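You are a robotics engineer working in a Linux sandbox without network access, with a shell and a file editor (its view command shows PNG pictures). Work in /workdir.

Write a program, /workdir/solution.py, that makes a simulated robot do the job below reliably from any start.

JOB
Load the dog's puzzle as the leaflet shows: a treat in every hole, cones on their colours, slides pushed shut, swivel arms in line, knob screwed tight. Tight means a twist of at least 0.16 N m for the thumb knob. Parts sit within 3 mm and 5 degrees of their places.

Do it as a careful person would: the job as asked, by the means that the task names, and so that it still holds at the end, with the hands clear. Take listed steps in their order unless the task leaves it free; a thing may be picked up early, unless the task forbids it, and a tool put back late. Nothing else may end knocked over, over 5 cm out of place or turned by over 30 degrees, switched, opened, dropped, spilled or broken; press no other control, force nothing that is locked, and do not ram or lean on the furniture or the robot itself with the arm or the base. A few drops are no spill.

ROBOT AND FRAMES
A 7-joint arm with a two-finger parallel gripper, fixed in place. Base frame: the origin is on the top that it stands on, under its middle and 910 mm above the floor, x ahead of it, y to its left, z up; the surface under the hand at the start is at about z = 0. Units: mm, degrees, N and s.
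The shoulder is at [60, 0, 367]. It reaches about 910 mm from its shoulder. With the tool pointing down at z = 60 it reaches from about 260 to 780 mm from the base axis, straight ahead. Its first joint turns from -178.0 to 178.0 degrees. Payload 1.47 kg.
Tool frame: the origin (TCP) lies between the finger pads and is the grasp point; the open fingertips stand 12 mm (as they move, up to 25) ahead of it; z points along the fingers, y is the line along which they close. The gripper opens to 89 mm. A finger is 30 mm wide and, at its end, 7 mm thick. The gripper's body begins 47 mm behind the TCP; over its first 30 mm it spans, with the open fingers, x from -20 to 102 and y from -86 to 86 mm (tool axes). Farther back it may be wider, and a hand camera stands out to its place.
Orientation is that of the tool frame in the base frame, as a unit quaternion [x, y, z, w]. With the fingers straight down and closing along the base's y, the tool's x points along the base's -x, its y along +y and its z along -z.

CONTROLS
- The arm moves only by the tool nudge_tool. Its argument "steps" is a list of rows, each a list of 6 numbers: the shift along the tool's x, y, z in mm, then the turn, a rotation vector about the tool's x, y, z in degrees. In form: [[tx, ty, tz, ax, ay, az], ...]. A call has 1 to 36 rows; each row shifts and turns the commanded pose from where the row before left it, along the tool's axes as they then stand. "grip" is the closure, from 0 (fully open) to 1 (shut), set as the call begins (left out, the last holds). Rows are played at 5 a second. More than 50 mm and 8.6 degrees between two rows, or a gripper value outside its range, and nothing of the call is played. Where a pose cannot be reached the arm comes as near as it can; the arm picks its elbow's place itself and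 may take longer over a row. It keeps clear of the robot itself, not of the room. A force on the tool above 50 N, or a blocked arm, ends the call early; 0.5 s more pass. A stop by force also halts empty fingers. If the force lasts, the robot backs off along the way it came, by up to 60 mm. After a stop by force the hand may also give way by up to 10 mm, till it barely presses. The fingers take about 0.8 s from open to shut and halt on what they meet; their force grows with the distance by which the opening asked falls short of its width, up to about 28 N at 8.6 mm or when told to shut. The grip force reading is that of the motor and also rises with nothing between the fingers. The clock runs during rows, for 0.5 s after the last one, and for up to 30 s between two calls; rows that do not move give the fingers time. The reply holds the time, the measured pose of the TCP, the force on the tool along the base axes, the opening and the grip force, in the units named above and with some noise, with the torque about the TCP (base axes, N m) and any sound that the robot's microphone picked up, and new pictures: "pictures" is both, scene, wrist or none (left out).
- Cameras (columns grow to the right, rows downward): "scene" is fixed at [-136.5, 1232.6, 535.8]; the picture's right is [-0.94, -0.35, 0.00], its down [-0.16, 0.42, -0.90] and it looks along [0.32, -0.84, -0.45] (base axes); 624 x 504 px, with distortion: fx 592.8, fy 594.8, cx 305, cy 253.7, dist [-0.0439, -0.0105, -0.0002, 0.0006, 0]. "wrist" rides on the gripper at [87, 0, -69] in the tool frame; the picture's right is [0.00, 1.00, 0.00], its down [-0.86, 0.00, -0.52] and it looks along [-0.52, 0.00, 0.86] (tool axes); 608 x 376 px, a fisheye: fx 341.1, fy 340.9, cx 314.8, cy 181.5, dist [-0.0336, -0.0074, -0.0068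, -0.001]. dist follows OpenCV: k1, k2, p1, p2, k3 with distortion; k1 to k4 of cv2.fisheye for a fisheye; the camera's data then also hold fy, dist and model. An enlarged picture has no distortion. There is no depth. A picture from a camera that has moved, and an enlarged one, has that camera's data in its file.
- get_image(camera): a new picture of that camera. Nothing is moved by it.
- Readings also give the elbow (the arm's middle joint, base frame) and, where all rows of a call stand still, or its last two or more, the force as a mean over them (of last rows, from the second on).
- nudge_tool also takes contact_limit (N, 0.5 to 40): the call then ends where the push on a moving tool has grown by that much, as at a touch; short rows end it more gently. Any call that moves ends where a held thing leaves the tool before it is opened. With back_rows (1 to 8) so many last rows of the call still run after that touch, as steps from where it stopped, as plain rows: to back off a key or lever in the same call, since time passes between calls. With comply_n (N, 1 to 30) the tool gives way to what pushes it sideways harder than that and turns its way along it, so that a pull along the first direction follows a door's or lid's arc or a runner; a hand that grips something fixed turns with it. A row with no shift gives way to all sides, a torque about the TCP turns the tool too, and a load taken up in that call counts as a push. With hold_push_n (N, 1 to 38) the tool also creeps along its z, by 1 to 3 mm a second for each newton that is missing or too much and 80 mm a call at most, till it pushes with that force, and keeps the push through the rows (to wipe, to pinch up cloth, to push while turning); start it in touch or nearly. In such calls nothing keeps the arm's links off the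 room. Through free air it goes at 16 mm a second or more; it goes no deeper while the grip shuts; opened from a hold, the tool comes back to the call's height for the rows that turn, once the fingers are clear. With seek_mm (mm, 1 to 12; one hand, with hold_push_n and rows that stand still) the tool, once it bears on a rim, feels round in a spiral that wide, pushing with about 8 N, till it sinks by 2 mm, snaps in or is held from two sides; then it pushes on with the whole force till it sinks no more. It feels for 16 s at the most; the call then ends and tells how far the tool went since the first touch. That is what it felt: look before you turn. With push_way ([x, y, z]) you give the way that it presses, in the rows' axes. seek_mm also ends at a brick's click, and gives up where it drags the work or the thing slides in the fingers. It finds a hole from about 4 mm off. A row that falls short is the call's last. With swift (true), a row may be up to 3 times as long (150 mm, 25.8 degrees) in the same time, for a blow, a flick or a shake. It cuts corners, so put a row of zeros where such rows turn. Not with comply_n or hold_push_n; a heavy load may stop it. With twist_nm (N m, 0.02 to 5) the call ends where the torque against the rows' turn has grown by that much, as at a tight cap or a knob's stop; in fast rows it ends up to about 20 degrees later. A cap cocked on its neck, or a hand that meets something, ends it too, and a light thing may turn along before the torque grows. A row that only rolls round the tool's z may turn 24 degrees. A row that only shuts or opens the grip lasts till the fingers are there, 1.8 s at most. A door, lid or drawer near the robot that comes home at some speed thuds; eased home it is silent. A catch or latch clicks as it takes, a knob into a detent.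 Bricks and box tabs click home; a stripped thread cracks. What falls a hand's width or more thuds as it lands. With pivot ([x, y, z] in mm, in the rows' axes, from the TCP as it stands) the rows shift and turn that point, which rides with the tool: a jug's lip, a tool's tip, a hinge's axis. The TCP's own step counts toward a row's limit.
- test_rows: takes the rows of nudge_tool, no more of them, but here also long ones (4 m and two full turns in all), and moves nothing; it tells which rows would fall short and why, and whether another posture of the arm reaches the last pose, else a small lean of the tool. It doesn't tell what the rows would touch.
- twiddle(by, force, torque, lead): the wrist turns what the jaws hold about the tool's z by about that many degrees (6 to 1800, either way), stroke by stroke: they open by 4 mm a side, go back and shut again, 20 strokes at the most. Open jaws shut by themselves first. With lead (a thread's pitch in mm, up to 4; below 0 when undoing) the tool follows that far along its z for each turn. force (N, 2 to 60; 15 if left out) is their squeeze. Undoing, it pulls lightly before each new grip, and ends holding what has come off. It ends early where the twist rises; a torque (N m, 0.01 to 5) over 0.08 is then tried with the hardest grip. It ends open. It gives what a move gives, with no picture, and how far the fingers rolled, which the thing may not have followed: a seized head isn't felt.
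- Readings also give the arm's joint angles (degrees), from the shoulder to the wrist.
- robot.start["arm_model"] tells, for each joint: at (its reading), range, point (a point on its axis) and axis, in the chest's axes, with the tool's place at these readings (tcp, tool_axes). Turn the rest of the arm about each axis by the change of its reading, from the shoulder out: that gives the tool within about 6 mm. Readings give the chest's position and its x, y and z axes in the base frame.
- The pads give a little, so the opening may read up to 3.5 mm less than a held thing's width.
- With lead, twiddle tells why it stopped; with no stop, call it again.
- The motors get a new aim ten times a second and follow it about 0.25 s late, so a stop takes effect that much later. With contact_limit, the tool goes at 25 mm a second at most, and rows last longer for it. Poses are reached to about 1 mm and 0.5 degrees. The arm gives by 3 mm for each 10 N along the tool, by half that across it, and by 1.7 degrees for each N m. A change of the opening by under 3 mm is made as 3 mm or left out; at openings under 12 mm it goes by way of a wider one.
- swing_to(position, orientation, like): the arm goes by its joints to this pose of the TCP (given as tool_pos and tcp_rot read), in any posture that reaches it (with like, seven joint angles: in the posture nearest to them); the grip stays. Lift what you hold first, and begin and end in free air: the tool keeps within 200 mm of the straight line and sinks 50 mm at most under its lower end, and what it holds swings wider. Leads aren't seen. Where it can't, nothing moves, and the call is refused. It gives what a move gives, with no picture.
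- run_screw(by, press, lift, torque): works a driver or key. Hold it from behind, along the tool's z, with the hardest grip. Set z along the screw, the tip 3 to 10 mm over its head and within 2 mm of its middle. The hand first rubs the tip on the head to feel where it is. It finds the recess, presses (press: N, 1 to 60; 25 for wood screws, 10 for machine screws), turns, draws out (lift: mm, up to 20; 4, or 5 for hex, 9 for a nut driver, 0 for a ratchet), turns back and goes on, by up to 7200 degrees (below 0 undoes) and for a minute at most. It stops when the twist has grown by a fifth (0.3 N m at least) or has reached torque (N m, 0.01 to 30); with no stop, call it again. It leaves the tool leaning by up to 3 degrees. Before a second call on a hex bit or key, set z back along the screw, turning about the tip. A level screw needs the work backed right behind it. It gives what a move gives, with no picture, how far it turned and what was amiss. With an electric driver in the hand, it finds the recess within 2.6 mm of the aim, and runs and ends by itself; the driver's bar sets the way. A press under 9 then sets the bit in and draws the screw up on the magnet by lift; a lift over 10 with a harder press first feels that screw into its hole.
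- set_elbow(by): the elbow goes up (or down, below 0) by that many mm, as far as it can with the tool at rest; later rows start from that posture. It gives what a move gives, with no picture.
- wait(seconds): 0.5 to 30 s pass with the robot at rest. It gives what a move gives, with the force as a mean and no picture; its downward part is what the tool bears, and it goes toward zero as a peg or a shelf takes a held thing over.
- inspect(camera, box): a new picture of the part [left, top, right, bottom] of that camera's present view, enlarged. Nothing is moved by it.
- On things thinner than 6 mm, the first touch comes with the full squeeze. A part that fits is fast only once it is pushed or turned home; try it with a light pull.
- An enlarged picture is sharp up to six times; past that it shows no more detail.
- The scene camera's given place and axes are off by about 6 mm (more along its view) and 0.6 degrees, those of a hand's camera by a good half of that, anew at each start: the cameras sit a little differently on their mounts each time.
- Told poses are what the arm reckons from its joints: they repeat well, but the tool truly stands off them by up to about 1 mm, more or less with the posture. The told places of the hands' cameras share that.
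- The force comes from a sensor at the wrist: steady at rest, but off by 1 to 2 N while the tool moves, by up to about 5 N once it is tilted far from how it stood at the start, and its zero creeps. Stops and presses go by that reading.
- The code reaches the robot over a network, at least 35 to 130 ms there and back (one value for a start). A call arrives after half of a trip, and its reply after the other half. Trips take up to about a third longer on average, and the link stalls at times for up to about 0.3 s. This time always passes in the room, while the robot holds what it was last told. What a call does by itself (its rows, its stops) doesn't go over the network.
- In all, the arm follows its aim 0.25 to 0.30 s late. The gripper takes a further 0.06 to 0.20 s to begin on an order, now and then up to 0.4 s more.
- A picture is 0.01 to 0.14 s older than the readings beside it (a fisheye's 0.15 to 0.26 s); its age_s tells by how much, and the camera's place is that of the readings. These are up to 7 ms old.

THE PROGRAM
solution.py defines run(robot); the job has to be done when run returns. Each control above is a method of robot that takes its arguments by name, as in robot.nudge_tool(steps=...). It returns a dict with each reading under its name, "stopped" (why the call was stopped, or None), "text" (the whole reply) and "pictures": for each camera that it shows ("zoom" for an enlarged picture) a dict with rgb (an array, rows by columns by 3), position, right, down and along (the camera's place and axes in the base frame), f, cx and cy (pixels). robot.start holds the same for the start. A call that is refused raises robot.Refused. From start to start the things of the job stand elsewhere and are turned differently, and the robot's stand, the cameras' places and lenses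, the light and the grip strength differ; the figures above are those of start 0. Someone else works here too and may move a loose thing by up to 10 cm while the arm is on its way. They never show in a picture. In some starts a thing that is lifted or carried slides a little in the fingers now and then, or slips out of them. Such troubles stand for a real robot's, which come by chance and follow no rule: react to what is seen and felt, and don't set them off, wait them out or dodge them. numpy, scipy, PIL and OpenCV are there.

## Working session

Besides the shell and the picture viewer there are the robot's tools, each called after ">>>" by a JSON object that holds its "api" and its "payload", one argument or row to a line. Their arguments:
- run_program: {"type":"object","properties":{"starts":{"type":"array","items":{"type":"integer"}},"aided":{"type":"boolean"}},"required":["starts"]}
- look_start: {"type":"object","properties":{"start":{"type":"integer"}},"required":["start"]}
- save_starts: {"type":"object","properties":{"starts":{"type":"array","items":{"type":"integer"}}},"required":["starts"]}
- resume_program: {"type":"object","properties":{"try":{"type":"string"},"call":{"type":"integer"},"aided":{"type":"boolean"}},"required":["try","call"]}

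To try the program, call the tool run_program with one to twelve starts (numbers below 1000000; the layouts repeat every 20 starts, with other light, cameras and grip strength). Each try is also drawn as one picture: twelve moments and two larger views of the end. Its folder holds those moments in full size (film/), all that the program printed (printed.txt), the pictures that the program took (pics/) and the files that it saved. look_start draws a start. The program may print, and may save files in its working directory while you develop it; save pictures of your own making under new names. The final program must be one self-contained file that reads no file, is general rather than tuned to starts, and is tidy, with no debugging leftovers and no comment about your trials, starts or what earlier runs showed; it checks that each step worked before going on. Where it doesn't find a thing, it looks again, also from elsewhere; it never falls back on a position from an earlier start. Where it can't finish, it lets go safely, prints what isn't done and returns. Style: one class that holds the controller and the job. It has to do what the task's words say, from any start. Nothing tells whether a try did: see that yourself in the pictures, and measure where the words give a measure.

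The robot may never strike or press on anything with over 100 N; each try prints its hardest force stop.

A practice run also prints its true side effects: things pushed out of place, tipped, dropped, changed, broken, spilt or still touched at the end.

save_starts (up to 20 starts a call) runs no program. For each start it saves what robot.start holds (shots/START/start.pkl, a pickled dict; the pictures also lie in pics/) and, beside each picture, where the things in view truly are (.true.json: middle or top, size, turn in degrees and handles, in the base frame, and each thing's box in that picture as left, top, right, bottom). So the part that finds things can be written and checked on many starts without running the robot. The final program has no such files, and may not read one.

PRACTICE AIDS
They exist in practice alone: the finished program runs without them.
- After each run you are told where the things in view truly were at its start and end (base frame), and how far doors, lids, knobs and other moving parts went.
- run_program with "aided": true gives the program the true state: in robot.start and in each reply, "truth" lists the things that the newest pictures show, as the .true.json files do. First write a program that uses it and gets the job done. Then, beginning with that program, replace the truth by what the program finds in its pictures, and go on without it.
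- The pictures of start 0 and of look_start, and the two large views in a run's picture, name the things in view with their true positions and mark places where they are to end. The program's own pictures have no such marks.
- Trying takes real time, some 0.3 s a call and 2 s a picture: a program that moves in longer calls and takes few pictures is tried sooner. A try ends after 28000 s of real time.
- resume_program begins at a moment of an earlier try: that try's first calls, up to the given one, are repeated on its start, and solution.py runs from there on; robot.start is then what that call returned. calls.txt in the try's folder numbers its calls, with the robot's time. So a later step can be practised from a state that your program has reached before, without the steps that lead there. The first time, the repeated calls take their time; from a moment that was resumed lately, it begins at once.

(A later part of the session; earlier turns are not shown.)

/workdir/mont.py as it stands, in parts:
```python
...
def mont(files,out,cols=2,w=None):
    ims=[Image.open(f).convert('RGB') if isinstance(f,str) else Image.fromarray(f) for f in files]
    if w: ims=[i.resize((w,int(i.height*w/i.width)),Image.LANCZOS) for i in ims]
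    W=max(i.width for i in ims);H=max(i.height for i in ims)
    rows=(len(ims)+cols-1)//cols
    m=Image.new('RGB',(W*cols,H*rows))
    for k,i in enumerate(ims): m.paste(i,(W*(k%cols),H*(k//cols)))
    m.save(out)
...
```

```bash
cd /workdir; cat > lib.py <<'E'
import numpy as np, pickle, time
from scipy.spatial.transform import Rotation as Rot
from PIL import Image
np.set_printoptions(precision=2,suppress=True,linewidth=160)
JP=np.array([[60,0,367],[60,0,367],[60,0,660],[112.5,0,660],[35,0,1002.5],[35,0,1002.5],[-41,0,1099.5]],float)
JA=np.array([[0,0,1],[0,1,0],[0,0,1],[0,1,0],[0,0,1],[0,1,0],[0,0,1]],float)
TCP0=np.array([-41,0,1249.3]);R0=np.diag([-1.,-1,1])
LO=np.array([-175,-116,-175,-3,-175,-95,-175.]);HI=np.array([175,118,175,181,175,178,175.])
def fk(q):
    q=np.atleast_2d(q);n=len(q);R=np.tile(np.eye(3),(n,1,1));t=np.zeros((n,3));P=[];A=[]
    for j in range(7):
        p=R@JP[j]+t;P.append(p);A.append(R@JA[j])
        R=R@Rot.from_rotvec(np.radians(q[:,j:j+1])*JA[j]).as_matrix();t=p-R@JP[j]
    return R@TCP0+t,R@R0,np.stack(P,1),np.stack(A,1)
def ik(p,R,q0=None,it=60):
    p=np.atleast_2d(p);R=R.reshape(-1,3,3);n=len(p)
    az=np.degrees(np.arctan2(p[:,1],p[:,0]-60))
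    if q0 is None:
        q=np.tile([0,10,0,120,0,50,0.],(n,1));q[:,0]=az
        Rn=fk(q)[1];d=np.einsum('nji,njk->nik',Rn,R);q[:,6]=np.degrees(np.arctan2(d[:,1,0]-d[:,0,1],d[:,0,0]+d[:,1,1]))
    else: q=np.tile(q0,(n,1)).astype(float)
    w=np.array([1,1,.15,1,1,1,1.])
    for k in range(it):
        pp,RR,P,A=fk(q)
        e=np.c_[p-pp,200*Rot.from_matrix(R@RR.transpose(0,2,1)).as_rotvec()]
        J=np.concatenate([np.cross(A,pp[:,None]-P),200*A],2).transpose(0,2,1)*w
        dq=w*(J.transpose(0,2,1)@np.linalg.solve(J@J.transpose(0,2,1)+100*np.eye(6),e[...,None]))[...,0]
        dq=np.degrees(dq);dq/=np.maximum(1,abs(dq).max(1,keepdims=True)/20)
        q=np.clip(q+dq,LO+2,HI-2)
    return q,np.linalg.norm(e,axis=1)
def down(yaw,tilt=0,roll=0):
    "tool x along heading yaw; tilt>0: fingers point toward tool x"
    return Rot.from_euler('z',yaw,degrees=True).as_matrix()@np.diag([1.,-1,-1])@Rot.from_euler('YX',[tilt,roll],degrees=True).as_matrix()
class D:
    def __init__(s,robot): s.r=robot;s.last=robot.start;s.shots=[]
    def pose(s): return np.array(s.last['tool_pos']),Rot.from_quat(s.last['tcp_rot']).as_matrix()
    def rows(s,p,R,mm=45,deg=8):
        p0,R0=s.pose();rv=Rot.from_matrix(R0.T@R).as_rotvec()
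        n=max(1,int(np.ceil(max(np.linalg.norm(p-p0)/mm,np.degrees(np.linalg.norm(rv))/deg))))
        return [[float(x) for x in [*((R0@Rot.from_rotvec(rv*i/n).as_matrix()).T@(p-p0)/n),*np.degrees(rv/n)]] for i in range(n)]
    def go(s,p,R,mm=45,deg=8,**k):
        s.last=s.r.nudge_tool(steps=s.rows(np.array(p,float),R,mm,deg),**k);return s.last
    def swing(s,p,R):
        q,e=ik(np.array(p,float),R)
        s.last=s.r.swing_to(position=[float(x) for x in p],orientation=list(Rot.from_matrix(R).as_quat()),like=[float(x) for x in q[0]]);s.q=q[0];return s.last
    def grip(s,g): s.last=s.r.nudge_tool(steps=[[0]*6],grip=g);return s.last
    def shot(s,box=None,cam='wrist',tag=None):
        r=s.r.inspect(camera=cam,box=box) if box else s.r.get_image(camera=cam)
        p=dict(r['pictures']['zoom' if box else cam]);p['tool']=s.pose();p['tag']=tag;p['truth']=r.get('truth');p['q']=s.last['joint angles'];p['w']=s.last['gripper_width'];s.shots.append(p);return p
    def save(s,n='shots.pkl'): pickle.dump(s.shots,open(n,'wb'))
E
cat > mk.sh <<'E'
#!/bin/bash
cat /workdir/lib.py $1 > /workdir/solution.py
E
chmod +x mk.sh
cat > e1.py <<'E'
def run(robot):
    d=D(robot);t0=time.time()
    def show(n): print(n,round(time.time()-t0,1),d.last['t'],d.last['tool_pos'],d.last['joint angles'],d.last['ft_force'],d.last['gripper_width'],d.last['stopped'])
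    p,R=d.pose();d.go(p+[0,0,420-p[2]],R);show('up')
    for az in [100,65,30,-5,-40,-75]:
        for r,z,t in [(330,400,25),(520,400,45)]:
            a=np.radians(az);p=np.array([60+r*np.cos(a),r*np.sin(a),z])
            try: d.swing(p,down(az,t))
            except robot.Refused as e: print(e);continue
            show('swing');print('   want',d.q)
            d.shot();show('shot')
    d.save()
    d.swing([170,460,150],down(70));show('x')
    for g in [0,.2,.4,.5,.6,.7,.8,.9,1]:
        d.grip(g);show(f'grip {g}')
        d.go([170,460,35],down(70));show('low')
        d.go([170,460,5],down(70),mm=2,contact_limit=3);show('touch')
        if g==0: print(d.last['text'])
        d.last=robot.wait(seconds=0.5);show('wait')
        d.go([170,460,40],down(70))
    for p,t in [([180,19,80],0),([180,19,80],-15),([180,19,80],-25),([180,19,80],-35),([220,19,80],0),([220,19,80],-10)]:
        d.swing([330,20,200],down(0))
        print(p,t,ik(np.array(p,float),down(0,t)),robot.test_rows(steps=d.rows(np.array(p,float),down(0,t)))['text'])
E
./mk.sh e1.py
```

```text
(no output)
```

>>> {"api": "run_program", "payload": {
  "starts": [0],
  "aided": true
}}

```text
start 0: the program ran to its end; ended at 89 s after 81 calls; force stops 0; side effects: none; picture: runs/004_start0/film.png
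truly, at the start (base frame, mm): dog puzzle base middle [270.0, 185.0, 52.0], turned -90.0 degrees; dog treat middle [25.0, 266.0, 8.0], turned -26.0 degrees; dog treat middle [231.0, 643.0, 18.0], turned 162.0 degrees; dog treat middle [92.0, 607.0, 8.0], turned -56.0 degrees; dog treat middle [109.0, 662.0, 8.0], turned -176.0 degrees; dog treat middle [277.0, 397.0, 8.0], turned 164.0 degrees; dog treat middle [409.0, 329.0, 8.0], turned -109.0 degrees; dog treat middle [153.0, 694.0, 12.0], turned -79.0 degrees; dog treat middle [485.0, 536.0, 8.0], turned 9.0 degrees; dog treat middle [369.0, 602.0, 18.0], turned -19.0 degrees; dog treat middle [348.0, 410.0, 8.0], turned -136.0 degrees; red cone middle [234.0, 799.0, 25.0], turned -126.0 degrees; yellow cone middle [433.0, 404.0, 25.0], turned 125.0 degrees; green cone middle [96.0, 532.0, 25.0], turned -102.0 degrees; blue cone middle [417.0, 534.0, 35.0], turned -99.0 degrees; slide cover middle [280.0, -84.0, 24.0], turned -82.0 degrees
truly, at the end (base frame, mm): dog puzzle base middle [270.0, 185.0, 52.0], turned -90.0 degrees; dog treat middle [25.0, 266.0, 8.0], turned -26.0 degrees; dog treat middle [231.0, 643.0, 18.0], turned 162.0 degrees; dog treat middle [92.0, 607.0, 8.0], turned -56.0 degrees; dog treat middle [109.0, 662.0, 8.0], turned -176.0 degrees; dog treat middle [277.0, 397.0, 8.0], turned 164.0 degrees; dog treat middle [409.0, 329.0, 8.0], turned -109.0 degrees; dog treat middle [153.0, 694.0, 12.0], turned -79.0 degrees; dog treat middle [485.0, 536.0, 8.0], turned 9.0 degrees; dog treat middle [369.0, 602.0, 18.0], turned -19.0 degrees; dog treat middle [348.0, 410.0, 8.0], turned -136.0 degrees; red cone middle [234.0, 799.0, 25.0], turned -126.0 degrees; yellow cone middle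 [433.0, 404.0, 25.0], turned 125.0 degrees; green cone middle [96.0, 532.0, 25.0], turned -102.0 degrees; blue cone middle [417.0, 534.0, 35.0], turned -99.0 degrees; slide cover middle [280.0, -84.0, 24.0], turned -82.0 degrees
5, 2.7, 126.2, -4.5, 19.3, 9.9] [0.1, 0.1, 0.3] 18.0 None
touch 55.9 68.2 [170.1, 459.9, 25.1] [73.5, 36.2, 2.5, 125.5, -4.8, 18.4, 10.0] [0.1, -0.2, 0.6] 18.0 stopped in row 7: the force on the tool changed by as much as was asked; the commanded pose now lies on the row's line, as far along as the tool got
wait 56.8 69.3 [170.1, 459.9, 25.1] [73.4, 36.2, 2.6, 125.5, -4.8, 18.3, 10.0] [-0.1, -0.3, 0.5] 18.0 None
grip 0.9 58.1 71.3 [169.6, 459.9, 40.2] [73.6, 33.8, 2.6, 125.9, -4.8, 20.8, 10.2] [0.1, 0.1, -0.1] 8.1 None
low 58.7 72.2 [170.4, 460.2, 34.6] [73.0, 34.6, 2.9, 126.1, -4.7, 19.1, 9.8] [0.2, 0.0, 0.3] 8.1 None
touch 59.9 74.1 [170.2, 459.7, 25.0] [73.2, 36.2, 2.7, 125.7, -4.9, 18.0, 9.9] [-0.1, -0.1, 0.5] 8.1 stopped in row 7: the force on the tool changed by as much as was asked; the commanded pose now lies on the row's line, as far along as the tool got
wait 60.8 75.2 [170.2, 459.6, 25.0] [73.2, 36.2, 2.7, 125.7, -4.9, 17.9, 9.9] [0.1, 0.2, 0.4] 8.1 None
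grip 1 62.0 77.0 [170.9, 460.4, 40.3] [73.3, 33.8, 2.8, 125.8, -4.9, 20.7, 10.1] [0.0, 0.1, 0.0] 0.0 None
low 62.5 77.9 [169.7, 460.1, 35.2] [73.0, 34.5, 3.0, 126.1, -4.8, 19.3, 10.0] [0.2, -0.2, -0.1] 0.0 None
touch 63.9 80.0 [169.5, 460.2, 24.4] [73.2, 36.3, 2.8, 125.5, -5.1, 18.1, 10.2] [0.1, 0.1, 0.4] 0.0 stopped in row 8: the force on the tool changed by as much as was asked; the commanded pose now lies on the row's line, as far along as the tool got
wait 64.8 81.0 [169.5, 460.2, 24.4] [73.2, 36.3, 2.8, 125.5, -5.1, 18.0, 10.2] [0.1, 0.0, 0.1] 0.0 None
[180, 19, 80] 0 (array([[   9.  , -114.  ,   -0.  ,  179.  ,    0.  ,  110.21,    9.  ]]), array([195.36])) would fall short: row 4, 5 (row 4: the arm would meet the robot's body; short by 37.0 mm and 0.0 degrees; no clear posture reaches the last pose from here; it does with the tool turned by [-11.0, 11.0, 0.0] degrees about the base axes)
[180, 19, 80] -15 (array([[  7.57, -15.87,  -0.01, 179.  ,   4.49,  25.74,   3.26]]), array([67.14])) every row is in reach
[180, 19, 80] -25 (array([[  6.24,  -4.48,  -0.07, 176.04,   4.73,  33.4 ,   1.65]]), array([0.])) every row is in reach
[180, 19, 80] -35 (array([[  5.14,   4.8 ,  -0.07, 167.4 ,   4.29,  42.77,   1.  ]]), array([0.])) every row is in reach
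[220, 19, 80] 0 (array([[  6.77, -25.92,   0.  , 179.  ,   0.  ,  14.05,   6.77]]), array([143.92])) every row is in reach
[220, 19, 80] -10 (array([[  6.68,  -9.52,  -0.03, 179.  ,   3.68,  18.17,   3.05]]), array([25.8])) every row is in reach
```

```bash
cd /workdir; cat runs/004_start0/printed.txt
```

```text
up 0.7 1.0 [396.1, 357.2, 420.1] [39.5, 2.2, 7.5, 99.1, -0.3, 78.7, -133.1] [-0.1, 0.1, -0.2] 88.7 None
swing 3.0 4.4 [2.2, 325.3, 400.0] [98.5, -50.9, 1.3, 153.8, 1.5, 52.0, -1.3] [0.2, -0.1, -0.1] 88.7 None
   want [100.   -50.92  -0.   153.82  -0.    52.1    0.  ]
shot 4.1 4.4 [2.2, 325.3, 400.0] [98.5, -50.9, 1.3, 153.8, 1.5, 52.0, -1.3] [0.2, -0.1, -0.1] 88.7 None
swing 5.3 6.2 [-30.5, 512.6, 400.0] [96.8, -15.7, 3.5, 142.4, 3.4, 8.3, -2.7] [-0.4, 0.1, -0.7] 88.7 None
   want [100.   -15.79  -0.   142.48   0.     8.32  -0.  ]
shot 6.7 6.2 [-30.5, 512.6, 400.0] [96.8, -15.7, 3.5, 142.4, 3.4, 8.3, -2.7] [-0.4, 0.1, -0.7] 88.7 None
swing 7.9 8.2 [199.8, 299.0, 400.5] [63.9, -50.9, 0.7, 153.7, 1.1, 52.2, -1.1] [0.1, 0.1, -0.1] 88.7 None
   want [ 65.   -50.92  -0.   153.82   0.    52.1   -0.  ]
shot 8.9 8.2 [199.8, 299.0, 400.5] [63.9, -50.9, 0.7, 153.7, 1.1, 52.2, -1.1] [0.1, 0.1, -0.1] 88.7 None
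swing 10.1 9.9 [279.8, 470.9, 400.1] [63.2, -15.8, 2.0, 142.2, 2.5, 8.9, -2.1] [-0.1, 0.1, -0.5] 88.7 None
   want [ 65.   -15.79  -0.   142.48   0.     8.32  -0.  ]
shot 10.9 9.9 [279.8, 470.9, 400.1] [63.2, -15.8, 2.0, 142.2, 2.5, 8.9, -2.1] [-0.1, 0.1, -0.5] 88.7 None
swing 12.2 11.9 [346.2, 164.5, 399.8] [29.4, -50.9, 0.4, 153.8, 0.6, 52.2, -0.5] [0.4, 0.4, 0.1] 88.7 None
   want [ 30.   -50.92  -0.   153.82  -0.    52.1    0.  ]
shot 13.3 11.9 [346.2, 164.5, 399.8] [29.4, -50.9, 0.4, 153.8, 0.6, 52.2, -0.5] [0.4, 0.4, 0.1] 88.7 None
swing 14.4 13.6 [510.4, 259.8, 399.7] [28.9, -15.8, 1.2, 142.4, 1.0, 8.4, -0.8] [0.3, 0.0, -0.3] 88.7 None
   want [ 30.   -15.79  -0.   142.48   0.     8.32  -0.  ]
shot 15.4 13.6 [510.4, 259.8, 399.7] [28.9, -15.8, 1.2, 142.4, 1.0, 8.4, -0.8] [0.3, 0.0, -0.3] 88.7 None
swing 16.6 15.4 [388.6, -29.1, 399.8] [-4.8, -51.0, -0.4, 153.9, 0.1, 52.0, -0.4] [0.3, 0.1, 0.2] 88.7 None
   want [ -5.   -50.92   0.   153.82   0.    52.1   -0.  ]
shot 17.4 15.4 [388.6, -29.1, 399.8] [-4.8, -51.0, -0.4, 153.9, 0.1, 52.0, -0.4] [0.3, 0.1, 0.2] 88.7 None
swing 18.5 17.2 [577.9, -45.1, 399.8] [-5.2, -15.8, 0.2, 142.5, -0.3, 8.2, 0.6] [0.5, 0.1, 0.1] 88.7 None
   want [ -5.   -15.79  -0.   142.48   0.     8.32  -0.  ]
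shot 19.7 17.2 [577.9, -45.1, 399.8] [-5.2, -15.8, 0.2, 142.5, -0.3, 8.2, 0.6] [0.5, 0.1, 0.1] 88.7 None
it found no way there; nothing moved
swing 21.4 19.7 [459.0, -333.5, 399.6] [-38.3, -15.8, -1.7, 142.6, -0.3, 8.1, 0.0] [0.8, 0.2, 0.2] 88.7 None
   want [-40.   -15.79   0.   142.48  -0.     8.32   0.  ]
shot 22.3 19.7 [459.0, -333.5, 399.6] [-38.3, -15.8, -1.7, 142.6, -0.3, 8.1, 0.0] [0.8, 0.2, 0.2] 88.7 None
it found no way there; nothing moved
swing 23.6 21.6 [195.1, -501.8, 400.1] [-74.8, -15.9, -0.2, 142.5, -0.6, 8.4, 0.6] [0.4, 0.4, 0.2] 88.7 None
   want [-75.   -15.79  -0.   142.48   0.     8.32  -0.  ]
shot 24.5 21.6 [195.1, -501.8, 400.1] [-74.8, -15.9, -0.2, 142.5, -0.6, 8.4, 0.6] [0.4, 0.4, 0.2] 88.7 None
x 27.6 26.3 [170.3, 460.0, 149.6] [74.3, 17.0, 2.2, 127.8, -1.3, 35.1, 7.6] [0.1, 0.1, 0.1] 88.7 None
grip 0 28.4 27.1 [170.3, 459.9, 149.5] [74.4, 17.1, 2.2, 127.8, -1.3, 35.1, 7.6] [0.2, 0.0, 0.2] 88.7 None
low 29.2 28.3 [170.0, 460.3, 35.9] [74.4, 34.4, 1.8, 125.9, -3.3, 19.7, 9.1] [-0.1, -0.2, 0.5] 88.7 None
touch 31.3 31.8 [170.1, 460.2, 12.5] [73.9, 38.4, 2.1, 124.5, -3.5, 17.3, 8.6] [-0.2, -0.2, 0.7] 88.7 stopped in row 14: the force on the tool changed by as much as was asked; the commanded pose now lies on the row's line, as far along as the tool got
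t: 31.8
tool_pos: [170.1, 460.2, 12.5]
tcp_rot: [0.817, 0.576, -0.002, 0.0]
ft_force: [-0.2, -0.2, 0.7]
wrist_torque: [0.0, -0.01, -0.01]
gripper_width: 88.7
grasp_force: 0.0
joint angles: [73.9, 38.4, 2.1, 124.5, -3.5, 17.3, 8.6]
elbow: [120.0, 215.0, 564.1]
joints allow a turn about the tool's z of: [180.0, -230.0]
chest position: [0.0, -0.0, 367.0]
chest axes: [[1.0, 0.0, 0.0], [0.0, 1.0, 0.0], [0.0, 0.0, 1.0]]
stopped in row 14: the force on the tool changed by as much as was asked; the commanded pose now lies on the row's line, as far along as the tool got
wait 32.3 32.8 [170.1, 460.2, 12.5] [73.9, 38.4, 2.1, 124.5, -3.5, 17.3, 8.5] [0.1, -0.2, 0.5] 88.7 None
grip 0.2 33.6 34.8 [169.7, 459.2, 39.4] [74.3, 33.7, 2.0, 126.3, -3.6, 19.9, 9.4] [0.1, 0.1, -0.2] 70.7 None
low 34.1 35.7 [169.8, 460.4, 35.3] [74.3, 34.5, 1.9, 125.9, -3.7, 19.5, 9.4] [0.3, 0.0, -0.1] 70.7 None
touch 35.8 38.4 [170.2, 460.7, 18.5] [74.3, 37.4, 1.8, 124.9, -3.9, 17.6, 9.6] [0.5, -0.2, 0.8] 70.7 stopped in row 11: the force on the tool changed by as much as was asked; the commanded pose now lies on the row's line, as far along as the tool got
wait 36.7 39.5 [170.0, 460.7, 18.5] [74.4, 37.4, 1.8, 125.0, -3.9, 17.6, 9.6] [0.3, 0.2, 0.7] 70.7 None
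grip 0.4 38.0 41.6 [169.7, 459.3, 40.1] [74.0, 33.6, 2.2, 126.3, -4.0, 20.2, 9.1] [0.1, 0.2, -0.1] 52.7 None
low 38.5 42.4 [170.3, 460.5, 34.6] [73.4, 34.8, 2.6, 125.4, -3.5, 20.2, 9.0] [0.2, -0.1, 0.0] 52.7 None
touch 39.9 44.6 [169.8, 460.6, 22.4] [74.2, 36.7, 2.0, 125.1, -4.0, 18.3, 9.7] [0.2, 0.0, 0.4] 52.7 stopped in row 8: the force on the tool changed by as much as was asked; the commanded pose now lies on the row's line, as far along as the tool got
wait 40.8 45.7 [169.7, 460.7, 22.4] [74.2, 36.7, 1.9, 125.1, -4.0, 18.3, 9.7] [0.0, -0.1, 0.5] 52.7 None
grip 0.5 42.2 47.7 [170.9, 459.7, 40.3] [73.4, 33.6, 2.6, 126.4, -3.7, 19.8, 9.1] [0.1, 0.2, -0.2] 44.0 None
low 42.8 48.6 [170.1, 459.6, 34.9] [74.0, 34.6, 2.2, 125.8, -4.0, 19.8, 9.7] [0.0, 0.1, 0.0] 44.0 None
touch 44.2 50.6 [169.4, 459.7, 23.6] [74.1, 36.5, 2.1, 125.2, -4.2, 18.5, 9.8] [0.1, -0.4, 1.0] 44.0 stopped in row 7: the force on the tool changed by as much as was asked; the commanded pose now lies on the row's line, as far along as the tool got
wait 45.1 51.7 [169.4, 459.7, 23.6] [74.1, 36.5, 2.1, 125.2, -4.2, 18.5, 9.9] [-0.1, 0.1, 0.7] 44.0 None
grip 0.6 46.4 53.6 [170.1, 460.4, 40.0] [73.7, 33.8, 2.5, 125.9, -4.3, 20.5, 9.3] [0.0, -0.1, 0.1] 36.0 None
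low 46.9 54.4 [170.6, 459.6, 35.0] [73.7, 34.6, 2.3, 125.9, -4.2, 19.7, 9.7] [0.0, 0.0, -0.1] 36.0 None
touch 48.2 56.5 [170.3, 459.3, 24.7] [73.8, 36.3, 2.2, 125.4, -4.4, 18.5, 9.9] [0.1, 0.2, 0.0] 36.0 stopped in row 8: the force on the tool changed by as much as was asked; the commanded pose now lies on the row's line, as far along as the tool got
wait 49.1 57.6 [170.3, 459.4, 24.7] [73.8, 36.3, 2.2, 125.3, -4.4, 18.5, 9.9] [0.1, -0.1, 0.3] 36.0 None
grip 0.7 50.3 59.4 [170.5, 460.1, 39.8] [72.9, 33.8, 3.1, 126.2, -4.0, 20.0, 9.2] [0.0, -0.1, 0.1] 26.7 None
low 51.0 60.4 [169.6, 460.1, 34.6] [73.5, 34.7, 2.6, 125.7, -4.3, 19.9, 9.7] [0.0, 0.2, 0.1] 26.7 None
touch 52.2 62.4 [169.4, 460.0, 25.2] [73.6, 36.3, 2.5, 125.2, -4.5, 18.8, 9.9] [0.1, 0.3, 0.1] 26.7 stopped in row 7: the force on the tool changed by as much as was asked; the commanded pose now lies on the row's line, as far along as the tool got
wait 53.0 63.5 [169.4, 460.0, 25.2] [73.6, 36.3, 2.5, 125.2, -4.5, 18.8, 9.9] [0.2, 0.1, 0.3] 26.7 None
grip 0.8 54.2 65.4 [170.3, 460.7, 40.2] [73.2, 33.7, 2.8, 126.1, -4.4, 20.1, 9.8] [0.0, -0.2, -0.3] 18.0 None
low 54.7 66.2 [170.0, 459.1, 34.9] [73.3, 34.5, 2.7, 126.2, -4.5, 19.3, 9.9] [0.1, 0.1, 0.3] 18.0 None
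touch 55.9 68.2 [170.1, 459.9, 25.1] [73.5, 36.2, 2.5, 125.5, -4.8, 18.4, 10.0] [0.1, -0.2, 0.6] 18.0 stopped in row 7: the force on the tool changed by as much as was asked; the commanded pose now lies on the row's line, as far along as the tool got
wait 56.8 69.3 [170.1, 459.9, 25.1] [73.4, 36.2, 2.6, 125.5, -4.8, 18.3, 10.0] [-0.1, -0.3, 0.5] 18.0 None
grip 0.9 58.1 71.3 [169.6, 459.9, 40.2] [73.6, 33.8, 2.6, 125.9, -4.8, 20.8, 10.2] [0.1, 0.1, -0.1] 8.1 None
low 58.7 72.2 [170.4, 460.2, 34.6] [73.0, 34.6, 2.9, 126.1, -4.7, 19.1, 9.8] [0.2, 0.0, 0.3] 8.1 None
touch 59.9 74.1 [170.2, 459.7, 25.0] [73.2, 36.2, 2.7, 125.7, -4.9, 18.0, 9.9] [-0.1, -0.1, 0.5] 8.1 stopped in row 7: the force on the tool changed by as much as was asked; the commanded pose now lies on the row's line, as far along as the tool got
wait 60.8 75.2 [170.2, 459.6, 25.0] [73.2, 36.2, 2.7, 125.7, -4.9, 17.9, 9.9] [0.1, 0.2, 0.4] 8.1 None
grip 1 62.0 77.0 [170.9, 460.4, 40.3] [73.3, 33.8, 2.8, 125.8, -4.9, 20.7, 10.1] [0.0, 0.1, 0.0] 0.0 None
low 62.5 77.9 [169.7, 460.1, 35.2] [73.0, 34.5, 3.0, 126.1, -4.8, 19.3, 10.0] [0.2, -0.2, -0.1] 0.0 None
touch 63.9 80.0 [169.5, 460.2, 24.4] [73.2, 36.3, 2.8, 125.5, -5.1, 18.1, 10.2] [0.1, 0.1, 0.4] 0.0 stopped in row 8: the force on the tool changed by as much as was asked; the commanded pose now lies on the row's line, as far along as the tool got
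wait 64.8 81.0 [169.5, 460.2, 24.4] [73.2, 36.3, 2.8, 125.5, -5.1, 18.0, 10.2] [0.1, 0.0, 0.1] 0.0 None
[180, 19, 80] 0 (array([[   9.  , -114.  ,   -0.  ,  179.  ,    0.  ,  110.21,    9.  ]]), array([195.36])) would fall short: row 4, 5 (row 4: the arm would meet the robot's body; short by 37.0 mm and 0.0 degrees; no clear posture reaches the last pose from here; it does with the tool turned by [-11.0, 11.0, 0.0] degrees about the base axes)
[180, 19, 80] -15 (array([[  7.57, -15.87,  -0.01, 179.  ,   4.49,  25.74,   3.26]]), array([67.14])) every row is in reach
[180, 19, 80] -25 (array([[  6.24,  -4.48,  -0.07, 176.04,   4.73,  33.4 ,   1.65]]), array([0.])) every row is in reach
[180, 19, 80] -35 (array([[  5.14,   4.8 ,  -0.07, 167.4 ,   4.29,  42.77,   1.  ]]), array([0.])) every row is in reach
[220, 19, 80] 0 (array([[  6.77, -25.92,   0.  , 179.  ,   0.  ,  14.05,   6.77]]), array([143.92])) every row is in reach
[220, 19, 80] -10 (array([[  6.68,  -9.52,  -0.03, 179.  ,   3.68,  18.17,   3.05]]), array([25.8])) every row is in reach
```

```bash
cd /workdir
python3 -c "
import pickle;from mont import mont
S=pickle.load(open('runs/004_start0/shots.pkl','rb'))
mont([s['rgb'] for s in S],'pics/a.png',3)
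for s in S: print(s['position'],s['along'],[t['name'][:5] for t in s['truth'] if 'treat' not in t['name']])
"
```

```text
[ -6.3 373.1 500. ] [ 0.0213 -0.1034 -0.9944] ['dog p', 'red c', 'yello', 'green', 'blue ', 'slide']
[-32.6 523.9 510.5] [-0.0399  0.2369 -0.9707] ['dog p', 'red c', 'yello', 'green', 'blue ', 'slide']
[220.9 343.1 500. ] [-0.0454 -0.0967 -0.9942] ['dog p', 'red c', 'yello', 'green', 'blue ', 'slide']
[285.3 482.1 510.8] [ 0.0993  0.2133 -0.9719] ['dog p', 'red c', 'yello', 'green', 'blue ', 'slide']
[389.  188.6 499.7] [-0.0935 -0.0538 -0.9942] ['dog p', 'red c', 'yello', 'green', 'blue ', 'slide']
[521.  265.6 510.6] [ 0.2085  0.1181 -0.9709] ['dog p', 'red c', 'yello', 'green', 'blue ', 'slide']
[437.7 -34.1 499.3] [-0.1056  0.0112 -0.9944] ['dog p', 'red c', 'yello', 'green', 'blue ', 'slide']
[590.  -46.8 510.5] [ 0.2406 -0.0202 -0.9705] ['dog p', 'red c', 'yello', 'green', 'blue ', 'slide']
[ 467.9 -342.2  510.3] [ 0.1884 -0.1503 -0.9706] ['dog p', 'red c', 'yello', 'green', 'blue ', 'slide']
[ 198.4 -514.2  510.8] [ 0.0619 -0.2309 -0.971 ] ['dog p', 'red c', 'yello', 'green', 'blue ', 'slide']
```

View /workdir/pics/a.png

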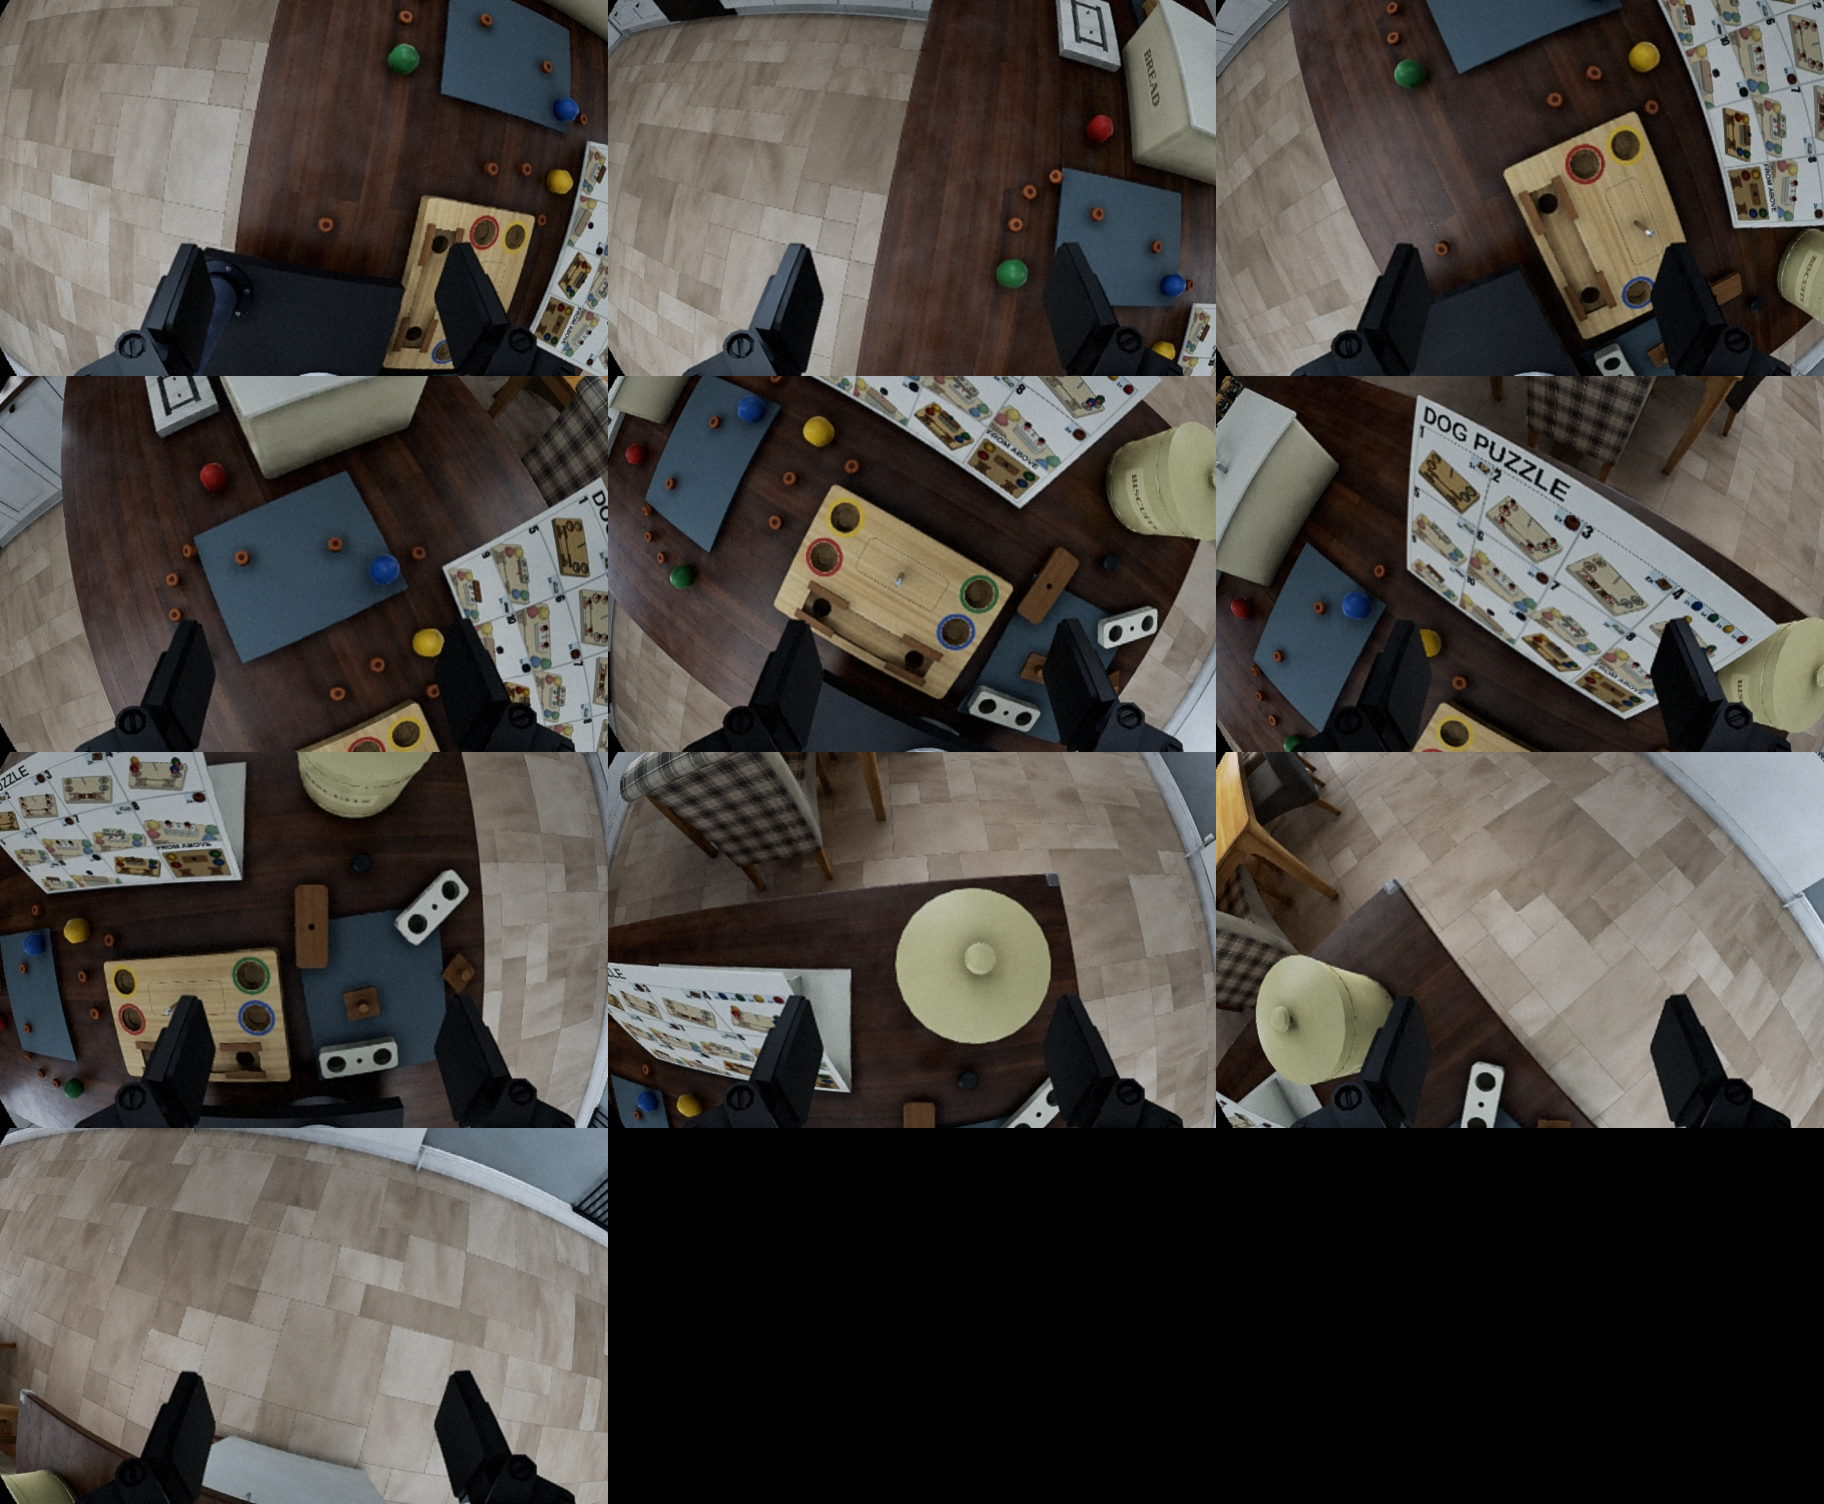

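```bash
cd /workdir; cat > e2.py <<'E'
def run(robot):
    d=D(robot)
    p,R=d.pose();d.go(p+[0,0,430-p[2]],R)
    for az,r,z,t in [(110,400,430,31),(85,520,430,45),(75,400,430,25),(55,520,430,45),(40,400,430,25),(25,520,430,45),(10,400,430,25),(-20,420,430,31),(-50,420,430,31),(-80,420,430,31),(-110,420,430,31)]:
        a=np.radians(az);p=np.array([60+r*np.cos(a),r*np.sin(a),z])
        try: d.swing(p,down(az,t))
        except robot.Refused as e: print(az,e);continue
        d.shot()
    d.save()
E
./mk.sh e2.py
```

```text
(no output)
```

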